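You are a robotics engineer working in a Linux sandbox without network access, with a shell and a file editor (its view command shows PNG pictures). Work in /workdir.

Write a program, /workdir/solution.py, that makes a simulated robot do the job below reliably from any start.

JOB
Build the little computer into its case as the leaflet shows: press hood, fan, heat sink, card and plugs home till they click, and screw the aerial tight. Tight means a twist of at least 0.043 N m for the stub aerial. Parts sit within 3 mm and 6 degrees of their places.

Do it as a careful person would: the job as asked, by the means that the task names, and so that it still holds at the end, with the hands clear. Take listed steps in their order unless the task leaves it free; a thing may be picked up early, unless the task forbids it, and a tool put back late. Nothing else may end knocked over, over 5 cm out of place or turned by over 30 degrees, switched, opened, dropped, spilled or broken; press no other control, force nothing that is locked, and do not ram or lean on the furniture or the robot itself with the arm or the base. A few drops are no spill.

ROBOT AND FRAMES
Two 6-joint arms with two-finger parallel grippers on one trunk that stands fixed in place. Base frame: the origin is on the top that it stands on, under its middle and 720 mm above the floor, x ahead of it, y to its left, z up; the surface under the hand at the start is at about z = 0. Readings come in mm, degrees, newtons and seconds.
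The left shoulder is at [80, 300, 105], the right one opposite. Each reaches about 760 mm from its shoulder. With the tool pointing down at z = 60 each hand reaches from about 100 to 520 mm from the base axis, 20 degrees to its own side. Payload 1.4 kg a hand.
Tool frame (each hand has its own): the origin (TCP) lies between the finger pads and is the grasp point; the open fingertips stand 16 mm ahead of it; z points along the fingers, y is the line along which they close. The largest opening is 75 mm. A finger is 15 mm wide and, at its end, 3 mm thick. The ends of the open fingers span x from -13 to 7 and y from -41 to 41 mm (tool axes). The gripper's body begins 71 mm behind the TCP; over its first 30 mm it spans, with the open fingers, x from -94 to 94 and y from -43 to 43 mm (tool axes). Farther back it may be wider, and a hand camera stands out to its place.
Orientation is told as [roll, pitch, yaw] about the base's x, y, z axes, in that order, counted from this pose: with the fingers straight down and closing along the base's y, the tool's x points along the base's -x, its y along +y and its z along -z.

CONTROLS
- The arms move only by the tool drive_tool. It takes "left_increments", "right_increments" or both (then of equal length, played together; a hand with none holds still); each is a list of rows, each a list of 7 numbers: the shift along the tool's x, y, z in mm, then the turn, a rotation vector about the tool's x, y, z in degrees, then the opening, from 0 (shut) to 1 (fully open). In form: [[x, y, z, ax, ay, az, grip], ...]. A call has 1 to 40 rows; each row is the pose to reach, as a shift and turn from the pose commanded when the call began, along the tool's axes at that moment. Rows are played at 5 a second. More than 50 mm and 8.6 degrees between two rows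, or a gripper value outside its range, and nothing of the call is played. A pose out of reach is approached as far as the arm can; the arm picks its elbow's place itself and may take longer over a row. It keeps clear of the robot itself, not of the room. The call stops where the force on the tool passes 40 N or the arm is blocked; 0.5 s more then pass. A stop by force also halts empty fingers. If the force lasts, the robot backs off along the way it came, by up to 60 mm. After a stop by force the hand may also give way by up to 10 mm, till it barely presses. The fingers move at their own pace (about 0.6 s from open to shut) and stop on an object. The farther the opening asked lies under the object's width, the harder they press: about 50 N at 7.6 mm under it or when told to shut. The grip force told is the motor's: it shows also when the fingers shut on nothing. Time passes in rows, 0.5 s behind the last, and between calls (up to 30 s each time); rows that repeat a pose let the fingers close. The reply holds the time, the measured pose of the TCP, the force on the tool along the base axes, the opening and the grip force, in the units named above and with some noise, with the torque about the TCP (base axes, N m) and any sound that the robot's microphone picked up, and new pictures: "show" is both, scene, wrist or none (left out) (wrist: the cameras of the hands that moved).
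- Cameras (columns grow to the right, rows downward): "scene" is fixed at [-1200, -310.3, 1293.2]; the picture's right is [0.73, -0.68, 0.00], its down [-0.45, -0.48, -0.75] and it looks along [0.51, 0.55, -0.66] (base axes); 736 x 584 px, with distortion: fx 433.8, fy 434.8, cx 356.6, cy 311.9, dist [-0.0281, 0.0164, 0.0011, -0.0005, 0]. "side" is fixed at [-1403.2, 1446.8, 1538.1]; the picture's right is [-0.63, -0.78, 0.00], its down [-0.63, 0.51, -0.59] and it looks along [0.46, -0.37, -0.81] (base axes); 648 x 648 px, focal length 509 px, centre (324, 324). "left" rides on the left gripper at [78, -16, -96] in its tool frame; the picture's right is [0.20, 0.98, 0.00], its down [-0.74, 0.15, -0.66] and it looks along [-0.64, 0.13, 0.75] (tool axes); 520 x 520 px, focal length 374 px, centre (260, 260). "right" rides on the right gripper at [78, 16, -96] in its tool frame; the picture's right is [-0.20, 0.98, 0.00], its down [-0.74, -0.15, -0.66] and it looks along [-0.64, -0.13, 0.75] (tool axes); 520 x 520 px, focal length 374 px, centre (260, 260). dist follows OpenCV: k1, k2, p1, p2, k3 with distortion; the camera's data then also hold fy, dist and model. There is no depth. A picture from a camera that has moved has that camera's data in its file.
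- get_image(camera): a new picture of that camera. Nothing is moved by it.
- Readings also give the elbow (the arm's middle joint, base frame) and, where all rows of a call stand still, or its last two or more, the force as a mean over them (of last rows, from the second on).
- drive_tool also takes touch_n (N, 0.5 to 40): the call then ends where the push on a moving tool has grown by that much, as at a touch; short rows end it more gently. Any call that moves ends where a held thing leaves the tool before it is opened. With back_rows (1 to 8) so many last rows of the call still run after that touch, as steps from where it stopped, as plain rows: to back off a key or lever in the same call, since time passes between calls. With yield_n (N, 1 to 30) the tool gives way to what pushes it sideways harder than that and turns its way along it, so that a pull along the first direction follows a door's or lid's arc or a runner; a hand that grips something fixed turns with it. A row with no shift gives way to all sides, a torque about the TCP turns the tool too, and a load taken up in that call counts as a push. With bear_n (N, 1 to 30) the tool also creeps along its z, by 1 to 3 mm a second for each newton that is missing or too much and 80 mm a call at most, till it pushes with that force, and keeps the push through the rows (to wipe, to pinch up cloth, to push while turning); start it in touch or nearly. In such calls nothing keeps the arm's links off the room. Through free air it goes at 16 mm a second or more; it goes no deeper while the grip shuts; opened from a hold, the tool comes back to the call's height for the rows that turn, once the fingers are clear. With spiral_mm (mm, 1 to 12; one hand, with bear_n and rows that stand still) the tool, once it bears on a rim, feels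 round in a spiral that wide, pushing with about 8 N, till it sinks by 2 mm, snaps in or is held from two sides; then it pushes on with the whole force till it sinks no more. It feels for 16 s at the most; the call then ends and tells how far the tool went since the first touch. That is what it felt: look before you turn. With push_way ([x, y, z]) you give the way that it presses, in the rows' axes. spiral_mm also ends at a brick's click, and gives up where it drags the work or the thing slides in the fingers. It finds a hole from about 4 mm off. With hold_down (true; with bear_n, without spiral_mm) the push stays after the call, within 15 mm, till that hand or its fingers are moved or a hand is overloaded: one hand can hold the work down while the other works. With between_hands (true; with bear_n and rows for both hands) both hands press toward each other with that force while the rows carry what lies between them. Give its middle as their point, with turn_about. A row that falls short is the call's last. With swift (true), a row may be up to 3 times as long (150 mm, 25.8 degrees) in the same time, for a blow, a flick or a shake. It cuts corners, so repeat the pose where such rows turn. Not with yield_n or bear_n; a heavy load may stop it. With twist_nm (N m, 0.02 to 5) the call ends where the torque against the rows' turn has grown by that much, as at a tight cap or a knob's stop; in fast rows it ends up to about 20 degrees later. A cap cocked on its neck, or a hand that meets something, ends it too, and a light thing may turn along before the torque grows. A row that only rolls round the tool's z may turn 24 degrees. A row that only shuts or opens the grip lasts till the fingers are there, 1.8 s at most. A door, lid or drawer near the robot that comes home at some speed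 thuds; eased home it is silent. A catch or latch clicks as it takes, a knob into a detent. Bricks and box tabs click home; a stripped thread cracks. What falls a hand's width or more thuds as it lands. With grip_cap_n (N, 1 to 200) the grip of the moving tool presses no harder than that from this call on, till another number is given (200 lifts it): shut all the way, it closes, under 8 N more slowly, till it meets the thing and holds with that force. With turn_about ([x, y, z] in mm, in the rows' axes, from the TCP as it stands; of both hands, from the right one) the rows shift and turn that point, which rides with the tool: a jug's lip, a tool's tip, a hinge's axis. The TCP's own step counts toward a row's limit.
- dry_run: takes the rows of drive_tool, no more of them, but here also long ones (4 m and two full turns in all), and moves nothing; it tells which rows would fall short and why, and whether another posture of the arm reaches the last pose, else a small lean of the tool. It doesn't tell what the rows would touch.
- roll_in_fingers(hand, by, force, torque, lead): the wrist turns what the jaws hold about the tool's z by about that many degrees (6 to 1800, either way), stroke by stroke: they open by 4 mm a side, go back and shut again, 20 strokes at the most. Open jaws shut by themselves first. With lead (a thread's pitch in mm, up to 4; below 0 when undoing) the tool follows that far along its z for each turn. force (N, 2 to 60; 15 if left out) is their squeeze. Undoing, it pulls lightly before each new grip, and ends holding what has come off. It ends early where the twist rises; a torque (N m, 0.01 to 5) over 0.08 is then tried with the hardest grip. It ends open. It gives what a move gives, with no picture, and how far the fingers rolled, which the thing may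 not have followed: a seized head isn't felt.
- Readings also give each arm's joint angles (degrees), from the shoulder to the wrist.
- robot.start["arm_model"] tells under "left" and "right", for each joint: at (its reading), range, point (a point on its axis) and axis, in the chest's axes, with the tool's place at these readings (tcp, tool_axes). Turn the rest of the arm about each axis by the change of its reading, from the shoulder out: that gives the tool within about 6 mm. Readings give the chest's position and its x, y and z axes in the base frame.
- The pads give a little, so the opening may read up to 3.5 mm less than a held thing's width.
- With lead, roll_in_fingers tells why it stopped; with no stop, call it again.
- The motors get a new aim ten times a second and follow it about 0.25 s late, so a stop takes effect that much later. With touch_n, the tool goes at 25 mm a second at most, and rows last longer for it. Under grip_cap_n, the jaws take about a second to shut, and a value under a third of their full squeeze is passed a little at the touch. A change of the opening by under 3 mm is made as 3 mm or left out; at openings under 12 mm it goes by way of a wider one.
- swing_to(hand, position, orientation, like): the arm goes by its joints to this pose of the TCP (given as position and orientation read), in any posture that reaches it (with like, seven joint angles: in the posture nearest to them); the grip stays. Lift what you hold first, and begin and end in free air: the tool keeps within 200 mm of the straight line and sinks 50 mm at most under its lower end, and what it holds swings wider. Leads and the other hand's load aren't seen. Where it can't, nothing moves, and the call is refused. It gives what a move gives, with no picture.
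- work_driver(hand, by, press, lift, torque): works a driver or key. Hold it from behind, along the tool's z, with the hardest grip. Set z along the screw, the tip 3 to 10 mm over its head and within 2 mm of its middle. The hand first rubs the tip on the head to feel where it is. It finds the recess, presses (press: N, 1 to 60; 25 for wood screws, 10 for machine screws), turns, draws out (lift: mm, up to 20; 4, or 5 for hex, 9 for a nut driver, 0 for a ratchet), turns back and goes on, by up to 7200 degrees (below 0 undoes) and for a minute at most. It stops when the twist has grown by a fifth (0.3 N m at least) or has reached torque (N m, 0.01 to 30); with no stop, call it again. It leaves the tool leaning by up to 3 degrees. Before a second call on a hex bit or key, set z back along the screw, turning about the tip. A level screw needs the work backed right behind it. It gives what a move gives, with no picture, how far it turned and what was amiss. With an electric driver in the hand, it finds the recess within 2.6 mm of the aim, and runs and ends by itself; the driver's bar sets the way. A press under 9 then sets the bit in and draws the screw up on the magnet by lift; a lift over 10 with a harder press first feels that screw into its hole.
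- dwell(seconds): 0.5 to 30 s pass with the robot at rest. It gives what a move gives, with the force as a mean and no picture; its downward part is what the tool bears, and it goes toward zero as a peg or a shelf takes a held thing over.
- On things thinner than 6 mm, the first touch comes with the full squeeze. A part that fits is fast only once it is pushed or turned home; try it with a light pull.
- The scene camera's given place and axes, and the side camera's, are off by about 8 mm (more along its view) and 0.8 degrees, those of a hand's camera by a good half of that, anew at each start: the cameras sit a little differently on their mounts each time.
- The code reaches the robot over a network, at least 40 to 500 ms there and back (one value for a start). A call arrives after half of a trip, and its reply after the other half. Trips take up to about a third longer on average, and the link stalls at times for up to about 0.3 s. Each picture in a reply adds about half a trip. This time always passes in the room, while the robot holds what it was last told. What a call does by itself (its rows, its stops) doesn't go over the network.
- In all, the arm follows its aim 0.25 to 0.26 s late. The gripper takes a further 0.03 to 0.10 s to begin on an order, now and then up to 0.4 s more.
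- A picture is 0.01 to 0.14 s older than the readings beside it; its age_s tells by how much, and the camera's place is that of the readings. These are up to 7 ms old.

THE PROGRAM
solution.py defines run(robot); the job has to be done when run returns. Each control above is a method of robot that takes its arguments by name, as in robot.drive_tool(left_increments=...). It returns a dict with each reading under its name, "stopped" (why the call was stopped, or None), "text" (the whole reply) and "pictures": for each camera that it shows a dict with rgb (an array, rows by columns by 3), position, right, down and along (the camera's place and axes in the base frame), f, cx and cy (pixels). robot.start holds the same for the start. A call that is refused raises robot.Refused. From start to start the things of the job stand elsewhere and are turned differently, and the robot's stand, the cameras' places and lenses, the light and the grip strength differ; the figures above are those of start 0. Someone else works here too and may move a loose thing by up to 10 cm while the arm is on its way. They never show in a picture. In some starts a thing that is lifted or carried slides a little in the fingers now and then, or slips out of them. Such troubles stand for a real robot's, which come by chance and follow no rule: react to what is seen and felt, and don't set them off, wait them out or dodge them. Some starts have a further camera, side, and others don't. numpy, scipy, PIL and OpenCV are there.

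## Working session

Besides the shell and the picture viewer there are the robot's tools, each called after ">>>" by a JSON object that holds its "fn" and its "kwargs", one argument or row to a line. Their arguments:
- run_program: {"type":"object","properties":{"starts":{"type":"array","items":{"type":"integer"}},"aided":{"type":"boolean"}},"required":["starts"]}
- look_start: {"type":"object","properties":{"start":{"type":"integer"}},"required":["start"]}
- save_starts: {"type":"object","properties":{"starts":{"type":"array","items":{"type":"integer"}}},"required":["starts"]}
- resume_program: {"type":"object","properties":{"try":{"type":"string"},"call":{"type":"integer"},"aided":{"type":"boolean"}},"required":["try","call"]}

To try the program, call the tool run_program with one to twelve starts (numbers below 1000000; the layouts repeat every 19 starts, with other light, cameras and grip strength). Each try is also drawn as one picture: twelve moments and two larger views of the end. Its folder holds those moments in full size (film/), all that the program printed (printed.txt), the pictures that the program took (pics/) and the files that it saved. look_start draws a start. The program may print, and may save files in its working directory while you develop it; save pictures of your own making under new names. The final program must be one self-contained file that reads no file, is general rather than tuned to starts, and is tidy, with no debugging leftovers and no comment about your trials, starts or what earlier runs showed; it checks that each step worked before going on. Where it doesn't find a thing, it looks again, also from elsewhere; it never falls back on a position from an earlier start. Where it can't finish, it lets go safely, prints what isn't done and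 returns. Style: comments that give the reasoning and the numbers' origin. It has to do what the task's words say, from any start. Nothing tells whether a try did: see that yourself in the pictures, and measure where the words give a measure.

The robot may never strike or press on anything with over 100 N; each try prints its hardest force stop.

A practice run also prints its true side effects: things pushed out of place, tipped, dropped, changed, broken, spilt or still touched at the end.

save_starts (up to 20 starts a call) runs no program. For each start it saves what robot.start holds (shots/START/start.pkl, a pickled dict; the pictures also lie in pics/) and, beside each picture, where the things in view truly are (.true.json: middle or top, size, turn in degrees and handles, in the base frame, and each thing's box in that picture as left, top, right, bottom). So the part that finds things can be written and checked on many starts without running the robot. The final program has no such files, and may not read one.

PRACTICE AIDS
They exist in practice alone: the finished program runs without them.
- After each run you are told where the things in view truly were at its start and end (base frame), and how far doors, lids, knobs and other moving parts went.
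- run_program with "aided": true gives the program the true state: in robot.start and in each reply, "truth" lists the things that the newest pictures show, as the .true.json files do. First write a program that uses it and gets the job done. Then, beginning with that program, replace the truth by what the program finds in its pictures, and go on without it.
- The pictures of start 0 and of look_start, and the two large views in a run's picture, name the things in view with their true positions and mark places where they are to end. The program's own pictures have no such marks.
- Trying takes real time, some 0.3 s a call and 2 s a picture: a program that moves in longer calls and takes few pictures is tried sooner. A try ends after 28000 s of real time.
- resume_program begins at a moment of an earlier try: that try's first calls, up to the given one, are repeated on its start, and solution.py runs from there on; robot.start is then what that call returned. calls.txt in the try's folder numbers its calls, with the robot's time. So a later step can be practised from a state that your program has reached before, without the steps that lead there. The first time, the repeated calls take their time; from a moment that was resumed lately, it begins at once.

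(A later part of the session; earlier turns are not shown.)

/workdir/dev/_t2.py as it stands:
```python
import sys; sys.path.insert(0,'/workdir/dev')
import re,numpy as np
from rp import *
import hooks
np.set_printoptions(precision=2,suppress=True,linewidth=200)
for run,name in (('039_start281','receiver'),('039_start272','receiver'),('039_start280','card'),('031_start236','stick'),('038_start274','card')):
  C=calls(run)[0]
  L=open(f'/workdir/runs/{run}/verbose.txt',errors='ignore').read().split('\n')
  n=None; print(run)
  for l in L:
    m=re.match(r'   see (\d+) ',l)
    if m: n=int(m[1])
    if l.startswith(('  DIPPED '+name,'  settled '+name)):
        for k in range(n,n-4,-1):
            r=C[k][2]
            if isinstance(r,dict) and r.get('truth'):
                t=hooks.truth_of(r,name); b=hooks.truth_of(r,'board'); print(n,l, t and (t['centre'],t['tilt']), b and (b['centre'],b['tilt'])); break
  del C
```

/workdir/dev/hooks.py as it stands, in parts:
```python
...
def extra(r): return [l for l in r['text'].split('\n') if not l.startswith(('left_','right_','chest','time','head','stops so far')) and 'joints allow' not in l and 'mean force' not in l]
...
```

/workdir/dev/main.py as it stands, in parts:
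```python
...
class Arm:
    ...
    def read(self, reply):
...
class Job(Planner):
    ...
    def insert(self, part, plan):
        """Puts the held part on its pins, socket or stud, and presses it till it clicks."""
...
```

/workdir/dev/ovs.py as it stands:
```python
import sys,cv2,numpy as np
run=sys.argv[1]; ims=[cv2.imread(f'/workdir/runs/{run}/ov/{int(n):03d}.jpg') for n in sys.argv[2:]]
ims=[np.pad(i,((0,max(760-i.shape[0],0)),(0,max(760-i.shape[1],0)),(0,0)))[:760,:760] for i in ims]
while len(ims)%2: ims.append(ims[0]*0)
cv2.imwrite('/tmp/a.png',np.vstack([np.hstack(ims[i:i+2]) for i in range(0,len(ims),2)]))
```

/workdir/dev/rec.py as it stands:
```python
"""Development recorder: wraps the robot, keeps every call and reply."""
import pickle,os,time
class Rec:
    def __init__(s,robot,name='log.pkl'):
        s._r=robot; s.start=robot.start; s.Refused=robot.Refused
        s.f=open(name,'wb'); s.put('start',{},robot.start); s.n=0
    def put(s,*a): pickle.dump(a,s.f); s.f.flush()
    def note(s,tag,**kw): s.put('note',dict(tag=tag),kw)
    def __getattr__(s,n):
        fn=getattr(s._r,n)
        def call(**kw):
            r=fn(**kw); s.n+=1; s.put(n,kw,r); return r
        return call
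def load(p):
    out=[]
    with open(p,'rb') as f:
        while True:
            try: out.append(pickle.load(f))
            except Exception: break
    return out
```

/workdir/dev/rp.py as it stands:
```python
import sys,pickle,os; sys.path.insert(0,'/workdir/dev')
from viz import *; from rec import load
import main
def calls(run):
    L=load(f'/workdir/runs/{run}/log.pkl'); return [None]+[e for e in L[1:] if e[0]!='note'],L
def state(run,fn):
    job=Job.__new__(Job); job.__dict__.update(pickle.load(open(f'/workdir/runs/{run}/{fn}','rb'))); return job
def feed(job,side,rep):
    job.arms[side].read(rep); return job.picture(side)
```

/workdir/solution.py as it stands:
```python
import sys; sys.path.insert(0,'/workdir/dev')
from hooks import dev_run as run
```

```bash
cd /workdir; cp -r src dev/src_040; sed -i "s/^for run,name in .*/for run,name in (('040_start319','board'),('040_start319','card'),('040_start321','aerial')):/; s/'  settled '+name))/'  settled '+name))/" dev/_t2.py; python dev/_t2.py; awk '/PLAN card/{f++} /PLAN hood/{exit} f==1' runs/040_start319/verbose.txt | grep -a "see.* card\|DIPPED\|press\|WIDE\|down\|lifted\|relaxed" | cut -c1-170 | head -70
```

```text
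040_start319
94   DIPPED board [0. 0.] [-0.3  0.9  7.4  0.6 -0.8  0.3] ([340.0, -267.0, 31.0], 1) ([340.0, -267.0, 31.0], 1)
104   DIPPED board [0. 0.] [ 0.4 -0.7  2.3 -0.5 -0.5  0.1] ([338.0, -267.0, 26.0], 2) ([338.0, -267.0, 26.0], 2)
111   settled board True [ 0.9 -0.5  1.9  1.7 -0.2  0. ] ([338.0, -267.0, 25.0], 0) ([338.0, -267.0, 25.0], 0)
040_start319
192   DIPPED card [0. 0.] [ 0.6 -0.4  3.4 -0.1 -0.4  0. ] ([358.0, -258.0, 37.0], 1) ([338.0, -267.0, 25.0], 0)
210   DIPPED card [0. 0.] [ 0.3 -1.3  3.  -0.4 -0.  -0.2] ([357.0, -257.0, 37.0], 1) ([338.0, -267.0, 25.0], 0)
231   DIPPED card [1. 0.] [ 1.5 -0.5  2.6 -0.2 -0.7  0.2] ([357.0, -259.0, 36.0], 0) ([338.0, -267.0, 25.0], 0)
252   DIPPED card [-1.  0.] [-1.2  0.6  2.1 -0.3 -0.4 -0.1] ([359.0, -256.0, 36.0], 1) ([338.0, -267.0, 25.0], 0)
259   settled card True [-0.9  0.2 -3.3 -1.1 -1.2  1. ] ([359.0, -256.0, 30.0], 0) ([338.0, -267.0, 25.0], 0)
040_start321
387   DIPPED aerial [-0.69  0.  ] [-1.1  1.   8.   0.2  0.  -0. ] ([336.0, 38.0, 79.0], 1) ([319.0, 64.0, 25.0], 0)
418   DIPPED aerial [-0.69  0.  ] [-1.2  1.   7.6  0.5  0.1 -0.2] ([334.0, 37.0, 79.0], 1) ([318.0, 64.0, 25.0], 0)
440   DIPPED aerial [0.31 0.  ] [ 0.5 -0.2  2.5 -0.2 -0.4 -0. ] ([333.0, 36.0, 74.0], 1) ([318.0, 63.0, 25.0], 0)
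445   settled aerial True [ 0.6 -0.8  0.2 -0.3  0.   0. ] ([334.0, 36.0, 74.0], 0) ([318.0, 63.0, 25.0], 0)
   see 167 card 0.60 px 468 innov [-2.88  0.23  1.32  0.27  0.66 -1.74] own [-0.06  0.62  0.01  0.03  0.02 -0.97] 0.12s 
   see 170 card 0.58 px 720 innov [-1.01 -0.69 -0.8   0.13  0.1  -0.75] own [-0.01 -0.11 -0.02  0.02 -0.   -0.26] 0.12s 
   see 172 card 0.58 px 752 innov [-0.38 -0.06  0.62  0.36  0.18 -0.24] own [-0.04 -0.17  0.01  0.02  0.01 -0.05] 0.12s 
  down [-0.14 -1.64  0.25  0.09  0.14  0.54] [-0.04  0.04 -0.04  0.12  0.06  0.36] [0.0, -0.7, 2.5]
   WIDE card
   see 173 card 0.55 px 496 innov [-0.3   2.49 -0.45  0.03 -0.02 -1.58] own [-0.01  2.41 -0.07  0.05 -0.06 -1.34] 0.10s 
   see 175 card 0.56 px 496 innov [-0.47  0.17 -0.7   0.27  0.12 -0.42] own [-0.08  0.07 -0.18  0.17  0.06 -0.22] 0.07s 
  lifted 3.8 [-0.13  0.53  0.39  0.03  0.14 -1.03] [-0.04  0.39  0.47 -0.53 -0.15 -0.04]
   see 178 card 0.53 px 505 innov [ 0.52 -0.28  1.17 -0.14  0.16 -0.26] own [-0.07 -0.14  0.47 -0.07  0.3  -0.09] 0.04s 
   see 181 card 0.53 px 500 innov [ 0.42 -0.32  0.38 -0.59 -0.13 -0.21] own [0. 0. 0. 0. 0. 0.] 0.04s 
   see 184 card 0.51 px 515 innov [ 0.61 -0.16  0.88 -0.11 -0.03 -0.14] own [0. 0. 0. 0. 0. 0.] 0.04s 
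   see 187 card 0.50 px 515 innov [ 0.6  -0.23  0.86 -0.11 -0.07  0.07] own [0. 0. 0. 0. 0. 0.] 0.04s 
   see 190 card 0.51 px 503 innov [ 0.52 -0.19  0.54 -0.16 -0.27  0.07] own [0. 0. 0. 0. 0. 0.] 0.04s 
   see 192 card 0.53 px 505 innov [ 0.47 -0.22  0.46 -0.24 -0.16  0.09] own [0. 0. 0. 0. 0. 0.] 0.04s 
  DIPPED card [0. 0.] [ 0.6 -0.4  3.4 -0.1 -0.4  0. ]
  press 20 [2.2, 0.2, 22.3] [-0.   0.2  0.4 -0.2 -0.4 -0.1]
  press 27 [0.0, -1.1, 26.3] [-0.1  0.6  0.6 -0.3 -0.5 -0.1]
  press 34 [2.0, -0.7, 33.3] [-0.1  0.9  0.8 -0.5 -0.4 -0.1]
  relaxed [1.2, 1.0, 4.7]
   see 200 card 0.55 px 500 innov [-0.55  0.06 -0.45 -0.11  1.41 -0.26] own [-0.29  0.02 -0.19 -0.07  1.01 -0.1 ] 0.04s 
   see 202 card 0.52 px 506 innov [-0.29  0.13 -0.42  0.12  0.27 -0.3 ] own [-0.06  0.07 -0.14  0.08  0.14 -0.12] 0.04s 
   see 205 card 0.54 px 504 innov [-0.02 -0.06  0.07 -0.12  0.1  -0.04] own [0. 0. 0. 0. 0. 0.] 0.04s 
   see 208 card 0.52 px 500 innov [-0.12 -0.04 -0.08 -0.11  0.11 -0.08] own [0. 0. 0. 0. 0. 0.] 0.04s 
   see 210 card 0.55 px 493 innov [-0.17 -0.16 -0.12 -0.25  0.18  0.22] own [0. 0. 0. 0. 0. 0.] 0.03s 
  DIPPED card [0. 0.] [ 0.3 -1.3  3.  -0.4 -0.  -0.2]
  press 20 [-0.8, 0.0, 22.2] [-0.1  0.3  0.2 -0.2 -0.5 -0. ]
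  press 27 [0.8, 0.1, 27.0] [-0.   0.8  0.5 -0.3 -0.5 -0. ]
  press 34 [0.7, 0.5, 33.9] [-0.   1.   0.6 -0.4 -0.6 -0. ]
  relaxed [-1.5, 0.1, 5.1]
   see 218 card 0.56 px 503 innov [ 0.13  0.01  0.03  0.03 -0.84 -0.2 ] own [ 0.14  0.01  0.07  0.02 -0.63 -0.08] 0.04s 
   see 220 card 0.51 px 512 innov [ 0.07  0.14  0.14  0.4  -0.15 -0.34] own [ 0.02  0.11  0.08  0.26 -0.1  -0.12] 0.04s 
   see 223 card 0.48 px 511 innov [ 0.18 -0.22  0.38 -0.39  0.03 -0.01] own [0. 0. 0. 0. 0. 0.] 0.04s 
   see 226 card 0.50 px 506 innov [ 0.38 -0.36  0.63 -0.59 -0.09  0.12] own [0. 0. 0. 0. 0. 0.] 0.04s 
   see 229 card 0.53 px 503 innov [-0.03 -0.08 -0.24 -0.22 -0.2   0.05] own [0. 0. 0. 0. 0. 0.] 0.04s 
   see 231 card 0.53 px 503 innov [-0.01 -0.13 -0.11 -0.31 -0.14 -0.01] own [0. 0. 0. 0. 0. 0.] 0.04s 
  DIPPED card [1. 0.] [ 1.5 -0.5  2.6 -0.2 -0.7  0.2]
  press 20 [-0.5, -0.8, 22.8] [ 0.   0.3  0.1 -0.1 -0.4 -0.1]
  press 27 [-0.2, 0.5, 26.5] [ 0.   0.8  0.5 -0.2 -0.5 -0.1]
  press 34 [2.3, -1.5, 34.3] [ 0.   1.   0.5 -0.2 -0.5 -0.1]
  relaxed [-3.5, -0.8, 3.1]
   see 239 card 0.53 px 504 innov [-0.16 -0.12 -0.14 -0.25  0.28 -0.05] own [-0.07 -0.09 -0.05 -0.17  0.2  -0.02] 0.04s 
   see 241 card 0.51 px 514 innov [ 0.08  0.07  0.23  0.16  0.13 -0.19] own [-0.03  0.07  0.09  0.12  0.13 -0.07] 0.04s 
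   see 244 card 0.53 px 512 innov [ 0.46 -0.42  0.92 -0.71  0.17  0.14] own [0. 0. 0. 0. 0. 0.] 0.04s 
   see 247 card 0.52 px 511 innov [ 0.15 -0.17  0.37 -0.26  0.12  0.14] own [0. 0. 0. 0. 0. 0.] 0.04s 
   see 250 card 0.53 px 509 innov [ 0.45 -0.36  1.05 -0.38  0.24  0.42] own [0. 0. 0. 0. 0. 0.] 0.04s 
   see 252 card 0.54 px 507 innov [ 0.02 -0.16  0.06 -0.37  0.09  0.12] own [0. 0. 0. 0. 0. 0.] 0.04s 
  DIPPED card [-1.  0.] [-1.2  0.6  2.1 -0.3 -0.4 -0.1]
  press 20 [1.5, 0.3, 18.3] [-0.1  1.1  0.4 -0.8 -0.5 -0. ]
  relaxed [-1.3, -0.7, 2.1]
   see 259 card 0.53 px 548 innov [ 0.63 -0.82  0.5  -0.36 -0.87  1.34] own [ 0.38 -0.74  0.1  -0.29 -0.79  1.19] 0.02s 
```

```bash
cd /workdir; for f in runs/0[234][0-9]_*/verbose.txt; do grep -av "^   see" $f | grep -a -A6 "^  press 34" | grep -a "press 34\|offset\|RETRY\|settled\|heard\|Trouble" | cut -c1-90 | tr '\n' '|' | sed "s#^#$(echo $f | cut -d/ -f2) #; s#|  press 34#\n     press 34#g"; echo; done | grep -av '^$' | cut -c1-300 | grep -av RETRY | head -40; grep -a "see 1[89][0-9] b\|see 1[01][0-9] b" runs/040_start319/verbose.txt | cut -c1-170; python dev/ovs.py 040_start319 111 187 192 259
```

```text
031_start240   press 34 [-1.2, -1.1, 32.4] [-0.   1.1  0.6 -0.5  0.8  0.1]|  offset hood [-0.63 -0.35  0.35 -0.53  0.25  0.09] [True, True] True [-0.03 -0.08  0.26 -|  settled hood True [-0.2 -0.4  0.3 -0.4  0.3  0.1]|
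034_start248   press 34 [0.2, -0.9, 5.5] [-0.1  1.3  0.7 -0.7  0.1 -0.3]|  settled stick True [-1.   0.2  2.  -0.5 -0.7 -1.5]|
034_start251   press 34 [0.3, -1.0, 32.8] [-0.   0.8  0.7 -0.5  0.2 -0.1]|  offset fan [ 0.26  0.14  0.06 -0.09 -0.7  -0.37] [True, True, True] True [-0.14 -0.18  0|  settled fan True [ 0.2 -0.1 -0.1  0.  -0.5 -0.6]|
039_start278   press 34 [0.0, 0.7, 33.6] [ 0.   0.8  0.8 -0.6  0.6 -0.1]|  offset hood [-0.32 -0.24  0.3   0.06 -0.16  0.01] [True, True] True [ 0.08 -0.19  0.33 -|  settled hood True [-0.1 -0.2  0.5  0.1 -0.2  0. ]|
040_start323   press 34 [-2.0, 2.1, 30.3] [ 0.   1.3  1.1 -1.  -0.7  0.2]|  offset hood [-0.    0.04  0.04  0.76  0.09 -0.09] [True, True] True [ 0.06  0.04 -0.2   |  settled hood True [-0.2  0.4  0.6  1.3  0.   0.1]|
   see 102 base 0.65 px 1385 innov [-0.12  0.1   0.   -0.07 -0.18  0.02] own [-0.02  0.03  0.   -0.   -0.   -0.  ] 0.20s 
   see 102 board 0.59 px 1474 innov [ 0.14 -0.03  0.22  0.06  0.05 -0.03] own [0. 0. 0. 0. 0. 0.] 0.14s 
   see 104 base 0.60 px 1338 innov [-0.02  0.09 -0.44 -0.12  0.1  -0.  ] own [ 0.13  0.14 -0.01  0.    0.    0.  ] 0.22s 
   see 104 board 0.59 px 1443 innov [ 0.13 -0.02  0.27  0.13  0.17 -0.01] own [0. 0. 0. 0. 0. 0.] 0.14s 
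   see 108 base 0.60 px 1346 innov [-0.32  0.12  0.2  -0.26 -0.14  0.18] own [-0.34  0.28  0.01 -0.02 -0.    0.11] 0.24s 
   see 108 board 0.59 px 1424 innov [ 0.1   0.03  0.41  0.29  0.4  -0.06] own [0. 0. 0. 0. 0. 0.] 0.15s 
   see 111 base 0.62 px 1366 innov [ 0.55 -0.39  0.7   0.15  0.57 -0.17] own [ 0.23 -0.27  0.    0.01  0.03 -0.  ] 0.22s 
   see 111 board 0.62 px 1440 innov [ 0.81 -0.01  0.46  1.81  0.22  0.07] own [0.52 0.04 0.09 1.73 0.22 0.07] 0.06s 
   see 181 base 0.75 px 1077 innov [ 0.12  0.04 -0.56  0.4   0.1  -0.18] own [ 0.08 -0.29 -0.02  0.02 -0.   -0.  ] 0.06s 
   see 181 board 0.72 px 1763 innov [-0.25  0.12  0.36  0.2  -0.36  0.13] own [-0.1   0.02  0.14  0.03 -0.05  0.02] 0.04s 
   see 184 base 0.77 px 1093 innov [-0.4   0.12 -0.27  0.33  0.14 -0.14] own [-0.02 -0.15 -0.01  0.01  0.    0.  ] 0.06s 
   see 184 board 0.72 px 1771 innov [-0.18  0.07  0.2   0.16 -0.33  0.12] own [-0.05  0.01  0.07  0.02 -0.04  0.01] 0.04s 
   see 187 base 0.78 px 1098 innov [ 0.17 -0.15 -0.5   0.27  0.06 -0.08] own [ 0.08 -0.16 -0.01  0.01 -0.   -0.  ] 0.06s 
   see 187 board 0.72 px 1789 innov [-0.03  0.07  0.05  0.12 -0.32  0.11] own [-0.01  0.01  0.02  0.01 -0.03  0.01] 0.03s 
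   see 190 base 0.76 px 1113 innov [-0.38  0.24 -0.23  0.24  0.13 -0.07] own [-0.01 -0.06 -0.    0.01  0.    0.  ] 0.05s 
   see 190 board 0.72 px 1797 innov [-0.08  0.11  0.09  0.02 -0.29  0.12] own [-0.01  0.01  0.02  0.   -0.03  0.01] 0.03s 
   see 192 base 0.76 px 1154 innov [-0.17 -0.28 -0.13  0.08  0.02 -0.03] own [-0.07 -0.21 -0.    0.    0.   -0.02] 0.06s 
   see 192 board 0.71 px 1786 innov [-0.02  0.07  0.24  0.06 -0.09  0.11] own [-0.01  0.01  0.02  0.01 -0.01  0.01] 0.04s 
```

View /tmp/a.png

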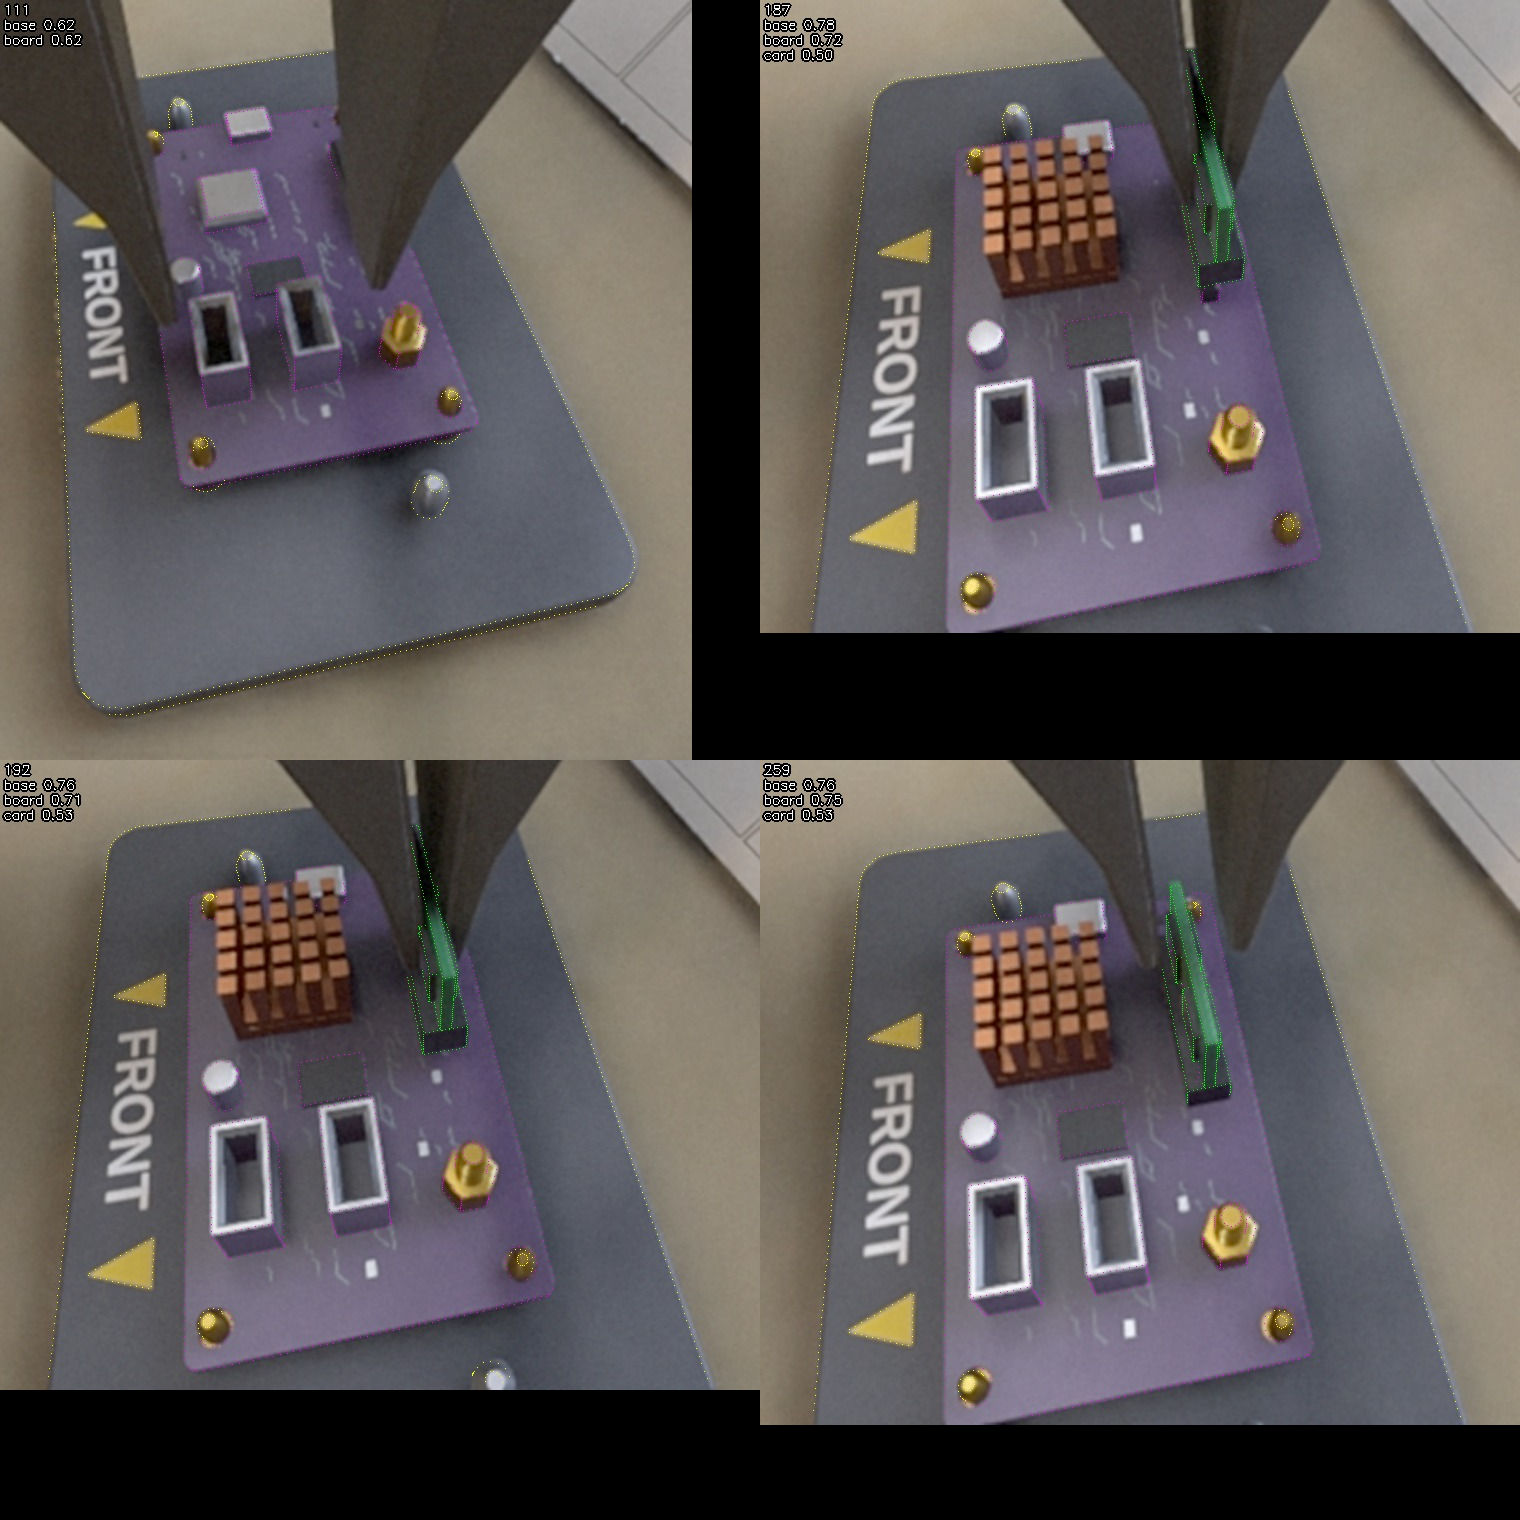

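```bash
cd /workdir; cat > dev/_t.py <<'E'
import sys; sys.path.insert(0,'/workdir/dev')
import re,numpy as np
from rp import *
for run in ('040_start323','039_start278','031_start240'):
    C=calls(run)[0]
    L=open(f'/workdir/runs/{run}/verbose.txt',errors='ignore').read().split('\n')
    i=next(i for i,l in enumerate(L) if l.startswith('  press 34'))
    print(run); print('\n'.join(l[:150] for l in L[i-14:i+8] if not l.startswith('   see')))
    for k,c in enumerate(C):
        if c and isinstance(c[2],dict):
            h=[l for l in c[2].get('text','').split('\n') if 'heard' in l or 'sound' in l]
            if h: print('  ',k,c[0],c[2].get('time_s'),h)
    del C
E
python dev/_t.py
```

```text
040_start323
  offset hood [ 0.15  0.71 20.98  0.82 -1.49 -0.66] [True, None] True [-0.04 -0.5   0.46 -0.28  0.21 -0.03] [0.9, 0.1, 1.9] 293.8
  miss [-1.76 -0.64  0.84 -0.38 -0.08 -0.62]
  offset hood [ 1.37  1.18 13.04  0.47 -0.62 -0.27] [True, None] True [ 0.06  0.04 -0.2   0.14  0.06 -0.14] [0.2, 0.1, 2.7] 297.0
  miss [ 0.59  0.62  0.31  0.   -0.07 -0.26]
  offset hood [-0.42  0.07  2.32 -0.3   0.53  0.03] [True, True] True [ 0.06  0.04 -0.2   0.14  0.06 -0.14] [-0.2, 1.5, 2.3] 299.9
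  DIPPED hood [0. 0.] [-0.4  0.1  2.3 -0.3  0.5  0. ]
  press 20 [-0.1, -0.3, 20.7] [-0.1  0.3  0.7 -0.7 -0.5 -0. ]
  press 27 [-1.1, 0.6, 25.9] [ 0.   0.7  0.9 -0.8 -0.6  0.2]
  press 34 [-2.0, 2.1, 30.3] [ 0.   1.3  1.1 -1.  -0.7  0.2]
  relaxed [-0.1, -0.2, 4.1]
  offset hood [-0.    0.04  0.04  0.76  0.09 -0.09] [True, True] True [ 0.06  0.04 -0.2   0.14  0.06 -0.14] [-0.1, -0.2, 4.1] 312.2
   135 drive_tool 195.1 ['heard: snap']
   176 drive_tool 247.0 ['heard: snap']
   270 drive_tool 369.9 ['heard: snap']
   458 drive_tool 686.1 ['heard: snap']
   501 drive_tool 737.1 ['heard: snap']
039_start278
  offset hood [-1.73  0.57 26.    0.12  0.37  0.07] [True, True] True [-0.02 -0.15 -0.34  0.22  0.37  0.1 ] [0.0, 0.0, 1.3] 381.7
  miss [ 0.94 -3.7   0.07 -2.92 -1.76  0.12]
  offset hood [-0.88  1.02 12.04  0.88  0.77  0.03] [True, True] True [ 0.08 -0.19  0.33 -0.25  0.11  0.14] [0.9, 0.4, 1.4] 383.9
  miss [-0.23 -0.02 -0.01  0.2   0.3   0.05]
  offset hood [-0.22 -0.47  2.09 -0.6  -0.07  0.04] [True, True] True [ 0.08 -0.19  0.33 -0.25  0.11  0.14] [1.5, 0.4, 3.2] 386.0
  DIPPED hood [0. 0.] [-0.2 -0.5  2.1 -0.6 -0.1  0. ]
  press 20 [1.1, 0.5, 20.8] [ 0.   0.2  0.2 -0.3  0.4 -0.1]
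  press 27 [-0.8, 1.3, 25.7] [-0.1  0.7  0.7 -0.5  0.6 -0. ]
  press 34 [0.0, 0.7, 33.6] [ 0.   0.8  0.8 -0.6  0.6 -0.1]
  relaxed [0.8, -0.1, 4.0]
  offset hood [-0.32 -0.24  0.3   0.06 -0.16  0.01] [True, True] True [ 0.08 -0.19  0.33 -0.25  0.11  0.14] [0.8, -0.1, 4.0] 394.5
   856 drive_tool 267.7 ['heard: snap']
   1017 drive_tool 352.7 ['heard: snap']
   1102 drive_tool 433.0 ['heard: snap']
   1299 drive_tool 694.8 ['heard: snap']
   1348 drive_tool 736.8 ['heard: snap']
031_start240
  offset hood [-1.88  1.65 13.19  0.81  0.57 -0.06] [True, True] True [-0.1   0.16 -0.32  0.1   0.02 -0.14] [0.9, -0.3, 1.1] 791.6
  miss [-1.08  0.35  0.   -0.06 -0.04 -0.04]
  offset hood [-0.58  0.57 11.8   0.69  0.62  0.04] [True, True] True [-0.03 -0.08  0.26 -0.16  0.06  0.03] [0.7, 1.5, 0.9] 794.7
  miss [ 0.01 -0.4  -0.    0.05  0.17  0.05]
  offset hood [ 0.13 -0.43  1.77 -0.85 -0.07  0.07] [True, True] True [-0.03 -0.08  0.26 -0.16  0.06  0.03] [-0.5, 2.0, 2.5] 797.4
  DIPPED hood [0. 0.] [ 0.1 -0.4  1.8 -0.9 -0.1  0.1]
  press 20 [0.3, 0.3, 21.1] [-0.2  0.4  0.  -0.2  0.5 -0. ]
  press 27 [-0.2, -1.4, 27.1] [-0.1  0.8  0.4 -0.3  0.7  0. ]
  press 34 [-1.2, -1.1, 32.4] [-0.   1.1  0.6 -0.5  0.8  0.1]
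  relaxed [-1.1, 1.2, 1.7]
  offset hood [-0.63 -0.35  0.35 -0.53  0.25  0.09] [True, True] True [-0.03 -0.08  0.26 -0.16  0.06  0.03] [-1.1, 1.2, 1.7] 808.6
   1286 drive_tool 641.5 ['heard: snap']
   1435 drive_tool 752.9 ['heard: snap']
   1529 drive_tool 860.9 ['heard: snap']
   1700 drive_tool 1135.2 ['heard: snap']
   1749 drive_tool 1191.5 ['heard: snap']
```

```bash
cd /workdir; grep -a -n -B9 -A22 "^  press 20 \[-0.1, -0.3" runs/040_start323/verbose.txt | cut -c1-120; ls runs/040_start323 | grep state; sed -n '225,245p' runs/040_start323/calls.txt | cut -c1-150; cat dev/probe2.py | head -40
```

```text
237-   see 213 board 0.00 px 0 innov None own [0. 0. 0. 0. 0. 0.] 0.00s HIDDEN
238-   see 213 hood 0.58 px 3288 innov [ 0.02 -0.01 -0.03  0.   -0.07 -0.06] own [0. 0. 0. 0. 0. 0.] 0.16s 
239-  offset hood [ 1.37  1.18 13.04  0.47 -0.62 -0.27] [True, None] True [ 0.06  0.04 -0.2   0.14  0.06 -0.14] [0.2, 0.
240-  miss [ 0.59  0.62  0.31  0.   -0.07 -0.26]
241-   see 215 base 0.73 px 735 innov [ 0.15 -0.07 -0.3   0.02  0.15  0.03] own [ 0.13 -0.01 -0.    0.    0.    0.03] 0.
242-   see 215 board 0.51 px 199 innov [ 0.07  0.1   0.08 -0.15 -0.07  0.16] own [ 0.01  0.01  0.   -0.01 -0.01  0.01] 0
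243-   see 215 hood 0.59 px 3167 innov [ 0.03  0.09 -0.07  0.11 -0.07 -0.02] own [0. 0. 0. 0. 0. 0.] 0.17s 
244-  offset hood [-0.42  0.07  2.32 -0.3   0.53  0.03] [True, True] True [ 0.06  0.04 -0.2   0.14  0.06 -0.14] [-0.2, 1
245-  DIPPED hood [0. 0.] [-0.4  0.1  2.3 -0.3  0.5  0. ]
246:  press 20 [-0.1, -0.3, 20.7] [-0.1  0.3  0.7 -0.7 -0.5 -0. ]
247-  press 27 [-1.1, 0.6, 25.9] [ 0.   0.7  0.9 -0.8 -0.6  0.2]
248-  press 34 [-2.0, 2.1, 30.3] [ 0.   1.3  1.1 -1.  -0.7  0.2]
249-  relaxed [-0.1, -0.2, 4.1]
250-   see 225 base 0.76 px 773 innov [-0.45  0.35 -0.31 -0.04 -0.04  0.1 ] own [-0.32  0.23 -0.   -0.   -0.    0.07] 0.
251-   see 225 board 0.49 px 245 innov [ 0.02  0.37  0.18 -0.18 -0.04  0.27] own [-0.    0.02  0.01 -0.01 -0.    0.02] 0
252-   see 225 hood 0.58 px 3081 innov [ 0.12  0.43  0.25  0.63 -0.19 -0.05] own [ 0.14  0.4   0.18  0.59 -0.18 -0.04] 0
253-  offset hood [-0.    0.04  0.04  0.76  0.09 -0.09] [True, True] True [ 0.06  0.04 -0.2   0.14  0.06 -0.14] [-0.1, -
254-   see 228 base 0.72 px 861 innov [-1.37 -0.25  0.96 -0.21  0.43 -0.05] own [ 0.19  0.13  0.01 -0.01  0.02 -0.02] 0.
255-   see 228 hood 0.65 px 2671 innov [-0.41  0.42  0.82  0.52  0.01  0.16] own [-0.28  0.4   0.6   0.49  0.    0.16] 0
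256-  settled hood True [-0.2  0.4  0.6  1.3  0.   0.1]
257-STATE 228 hood_done t 316.7 cpu 31.2
258-SWAY 0.7
259-PLAN fan left 34 0 hood -5.0
260-   see 240 fan 0.77 px 649 innov [ 1.34 -1.29 -1.66 -0.08 -0.45  0.32] own [-0.03 -0.1  -0.02  0.   -0.05  0.07] 0.0
261-  hover [ -1.68   7.17 -61.4   -0.82  -0.16   1.21] [ 0.13  0.32 -0.09 -0.29 -0.54 -0.6 ]
262-   see 243 fan 0.84 px 847 innov [-0.72  0.45 -1.73  0.48 -0.28  0.05] own [-0.1  -0.09 -0.04  0.04 -0.03  0.04] 0.0
263-  hover [-5.68 -0.1  -1.63  0.43 -0.85 -0.59] [-0.35 -0.37  0.28 -0.07  0.82  0.18]
264-   see 246 fan 0.83 px 832 innov [ 0.17  0.13 -0.64  0.15 -0.28 -0.06] own [-0.03 -0.02 -0.01  0.01 -0.02 -0.  ] 0.0
265-  hover [-0.07  1.31  1.56 -0.5   0.04  0.2 ] [ 0.01  0.34 -0.04  0.26  0.02 -0.23]
266-   see 248 fan 0.86 px 900 innov [ 0.83  0.36 -0.52 -0.01 -0.32  0.04] own [ 0.02  0.01  0.   -0.01 -0.02  0.  ] 0.0
267-  down [-0.41 -0.38 -0.58  0.03  0.13  0.13] [-0.1  -0.06 -0.08  0.03  0.01  0.01] [-0.4, -0.6, 2.7]
268-   see 249 fan 0.79 px 852 innov [ 0.45  0.19 -0.36  0.18 -0.26  0.03] own [ 0.15  0.12 -0.01  0.13 -0.16  0.02] 0.0
state_049_surveyed.pkl
state_069_boar_picked.pkl
state_093_boar_done.pkl
state_116_heat_picked.pkl
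state_140_heat_done.pkl
state_163_card_picked.pkl
state_181_card_done.pkl
state_204_hood_picked.pkl
state_228_hood_done.pkl
state_251_fan_picked.pkl
state_275_fan_done.pkl
state_295_aeri_picked.pkl
state_314_aeri_done.pkl
state_437_rece_picked.pkl
state_463_rece_done.pkl
state_483_stic_picked.pkl
state_506_stic_done.pkl
225 312.2 s drive_tool
226 314.0 s drive_tool
227 314.4 s dry_run
228 316.7 s drive_tool
229 317.8 s dry_run
230 318.2 s dry_run
231 322.5 s drive_tool
232 324.0 s dry_run
233 324.4 s dry_run
234 324.7 s dry_run
235 325.1 s dry_run
236 325.6 s dry_run
237 325.9 s dry_run
238 326.4 s dry_run
239 326.8 s dry_run
240 330.7 s drive_tool
241 331.3 s dry_run
242 331.8 s dry_run
243 334.2 s drive_tool
244 334.8 s dry_run
245 335.2 s dry_run
import sys,time; sys.path.insert(0,'/workdir/dev')
from hooks import *
def run(robot):
    quiet(); robot=Log(robot); job=Job(robot); install(job); job.begin()
    def T(n):
        r=robot.get_image(camera='scene'); t=truth_of(r,n); return t and (t['centre'],t['yaw'],t['tilt'])
    for n in ('heat sink','fan','card','board'):
        for s in job.arms: job.park(s)
        a=T(n); t=time.process_time()
        try: job.drag(PARTS[n])
        except Trouble as e: say(e); job.recover(False)
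        for s in job.arms: job.park(s)
        say(n,a,T(n),job.middle_of(n).round(),job.hold and round(job.hold.lean),round(time.process_time()-t))
        job.look('left',n)
        job.merits[n]=0; job.survey()
```

```bash
cd /workdir; cat > dev/probe6.py <<'E'
import sys,time; sys.path.insert(0,'/workdir/dev')
from hooks import *
def run(robot):
    def T(r): return [(t['name'][:9],t['centre'],t['tilt']) for t in r.get('truth') or [] if t['name'] in ('case base','case hood')]
    print(T(robot.get_image(camera='left')))
    for k in range(3):
        r=robot.drive_tool(left_increments=[[0,0,-d,0,0,0,0] for d in (3,6,9,12,15,15,15)],show='both')
        print(r['left_position'],r['left_ft_force'],T(r),extra(r))
E
printf "import sys; sys.path.insert(0,'/workdir/dev')\nfrom probe6 import run\n" > solution.py; grep -a "PLAN hood" runs/040_start323/verbose.txt
```

```text
PLAN hood left 58.7 0 base -1.0
```

>>> {"fn": "resume_program", "kwargs": {
  "try": "040_start323",
  "call": 225,
  "aided": true
}}

```text
start 323: the program ran to its end; ended at 321 s after 4 calls; force stops 0; side effects: pc hood is still touched; picture: runs/041_start323/film.png
truly, at the start (base frame, mm): case base middle [347.0, 18.0, 12.0], turned -91.0 degrees; computer board middle [77.0, 140.0, 9.0], turned 129.0 degrees; heat sink middle [415.0, 247.0, 9.0], turned -121.0 degrees; servo card middle [214.0, 29.0, 13.0], turned 20.0 degrees; case hood middle [297.0, 203.0, 22.0], turned 93.0 degrees; cooling fan middle [159.0, -54.0, 8.0], turned -70.0 degrees; stub aerial middle [311.0, -218.0, 58.0], turned -99.0 degrees; trackball receiver middle [272.0, -209.0, 37.0], turned -99.0 degrees; memory stick middle [281.0, -154.0, 41.0], turned -99.0 degrees; wrist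 rest middle [307.0, 430.0, 12.0], turned 0.0 degrees; plug holder middle [296.0, -185.0, 11.0], turned -99.0 degrees; small dish middle [232.0, 345.0, 11.0], turned -90.0 degrees; trackball ball middle [221.0, -330.0, 25.0], turned 10.0 degrees; small dish middle [221.0, -330.0, 11.0], turned -92.0 degrees; leaflet middle [533.0, -109.0, 118.0], turned -90.0 degrees; key cap middle [347.0, 520.0, 8.0], turned -90.0 degrees
truly, at the end (base frame, mm): case base middle [342.0, 16.0, 22.0], turned -90.0 degrees; computer board middle [343.0, 16.0, 35.0], turned -90.0 degrees; heat sink middle [335.0, 34.0, 37.0], turned -90.0 degrees; servo card middle [363.0, 30.0, 40.0], turned -91.0 degrees; case hood middle [343.0, 16.0, 42.0], turned -90.0 degrees; cooling fan middle [159.0, -54.0, 8.0], turned -70.0 degrees; stub aerial middle [311.0, -218.0, 58.0], turned -99.0 degrees; trackball receiver middle [272.0, -209.0, 37.0], turned -99.0 degrees; memory stick middle [281.0, -154.0, 41.0], turned -99.0 degrees; trackball ball middle [221.0, -330.0, 25.0], turned 10.0 degrees; small dish middle [221.0, -330.0, 11.0], turned -92.0 degrees; plug holder middle [296.0, -185.0, 11.0], turned -99.0 degrees; leaflet middle [533.0, -109.0, 118.0], turned -90.0 degrees; small dish middle [232.0, 345.0, 11.0], turned -90.0 degrees; wrist rest middle [307.0, 430.0, 12.0], turned 0.0 degrees
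[('case base', [347.0, 18.0, 12.0], 0), ('case hood', [347.0, 18.0, 32.0], 0)]
[338.9, 2.6, 52.8] [-5.8, 5.3, -3.2] [('case base', [347.0, 18.0, 12.0], 0), ('case hood', [347.0, 18.0, 32.0], 0)] []
[339.4, 2.3, 54.4] [-5.5, 6.7, -11.7] [('case base', [347.0, 17.0, 12.0], 1), ('case hood', [347.0, 17.0, 33.0], 1)] []
[336.6, 1.5, 63.9] [-5.6, 7.1, -12.2] [('case base', [342.0, 16.0, 22.0], 2), ('case hood', [343.0, 16.0, 42.0], 2)] []
```

>>> {"fn": "resume_program", "kwargs": {
  "try": "040_start323",
  "call": 215,
  "aided": true
}}

```text
start 323: the program ran to its end; ended at 309 s after 4 calls; force stops 0; side effects: pc hood is still touched; picture: runs/042_start323/film.png
truly, at the start (base frame, mm): case base middle [347.0, 18.0, 12.0], turned -91.0 degrees; computer board middle [77.0, 140.0, 9.0], turned 129.0 degrees; heat sink middle [415.0, 247.0, 9.0], turned -121.0 degrees; servo card middle [214.0, 29.0, 13.0], turned 20.0 degrees; case hood middle [297.0, 203.0, 22.0], turned 93.0 degrees; cooling fan middle [159.0, -54.0, 8.0], turned -70.0 degrees; stub aerial middle [311.0, -218.0, 58.0], turned -99.0 degrees; trackball receiver middle [272.0, -209.0, 37.0], turned -99.0 degrees; memory stick middle [281.0, -154.0, 41.0], turned -99.0 degrees; wrist rest middle [307.0, 430.0, 12.0], turned 0.0 degrees; plug holder middle [296.0, -185.0, 11.0], turned -99.0 degrees; small dish middle [232.0, 345.0, 11.0], turned -90.0 degrees; trackball ball middle [221.0, -330.0, 25.0], turned 10.0 degrees; small dish middle [221.0, -330.0, 11.0], turned -92.0 degrees; leaflet middle [533.0, -109.0, 118.0], turned -90.0 degrees; key cap middle [347.0, 520.0, 8.0], turned -90.0 degrees
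truly, at the end (base frame, mm): case base middle [347.0, 18.0, 12.0], turned -91.0 degrees; computer board middle [347.0, 18.0, 25.0], turned -91.0 degrees; heat sink middle [339.0, 36.0, 27.0], turned -91.0 degrees; servo card middle [366.0, 32.0, 31.0], turned -92.0 degrees; case hood middle [345.0, 21.0, 68.0], turned -91.0 degrees; cooling fan middle [159.0, -54.0, 8.0], turned -70.0 degrees; stub aerial middle [311.0, -218.0, 58.0], turned -99.0 degrees; trackball receiver middle [272.0, -209.0, 37.0], turned -99.0 degrees; memory stick middle [281.0, -154.0, 41.0], turned -99.0 degrees; trackball ball middle [221.0, -330.0, 25.0], turned 10.0 degrees; small dish middle [221.0, -330.0, 11.0], turned -92.0 degrees; leaflet middle [533.0, -109.0, 118.0], turned -90.0 degrees; plug holder middle [296.0, -185.0, 11.0], turned -99.0 degrees; small dish middle [232.0, 345.0, 11.0], turned -90.0 degrees; wrist rest middle [307.0, 430.0, 12.0], turned 0.0 degrees
[('case base', [347.0, 18.0, 12.0], 0), ('case hood', [347.0, 18.0, 34.0], 1)]
[339.0, 2.2, 60.7] [-3.9, 5.8, -2.1] [('case base', [347.0, 18.0, 12.0], 0), ('case hood', [347.0, 18.0, 40.0], 1)] []
[338.6, 3.9, 74.7] [-4.8, 4.9, -2.5] [('case base', [347.0, 18.0, 12.0], 0), ('case hood', [345.0, 20.0, 54.0], 2)] []
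[337.3, 4.3, 88.4] [-4.3, 5.2, -2.1] [('case base', [347.0, 18.0, 12.0], 0), ('case hood', [345.0, 21.0, 68.0], 2)] []
```

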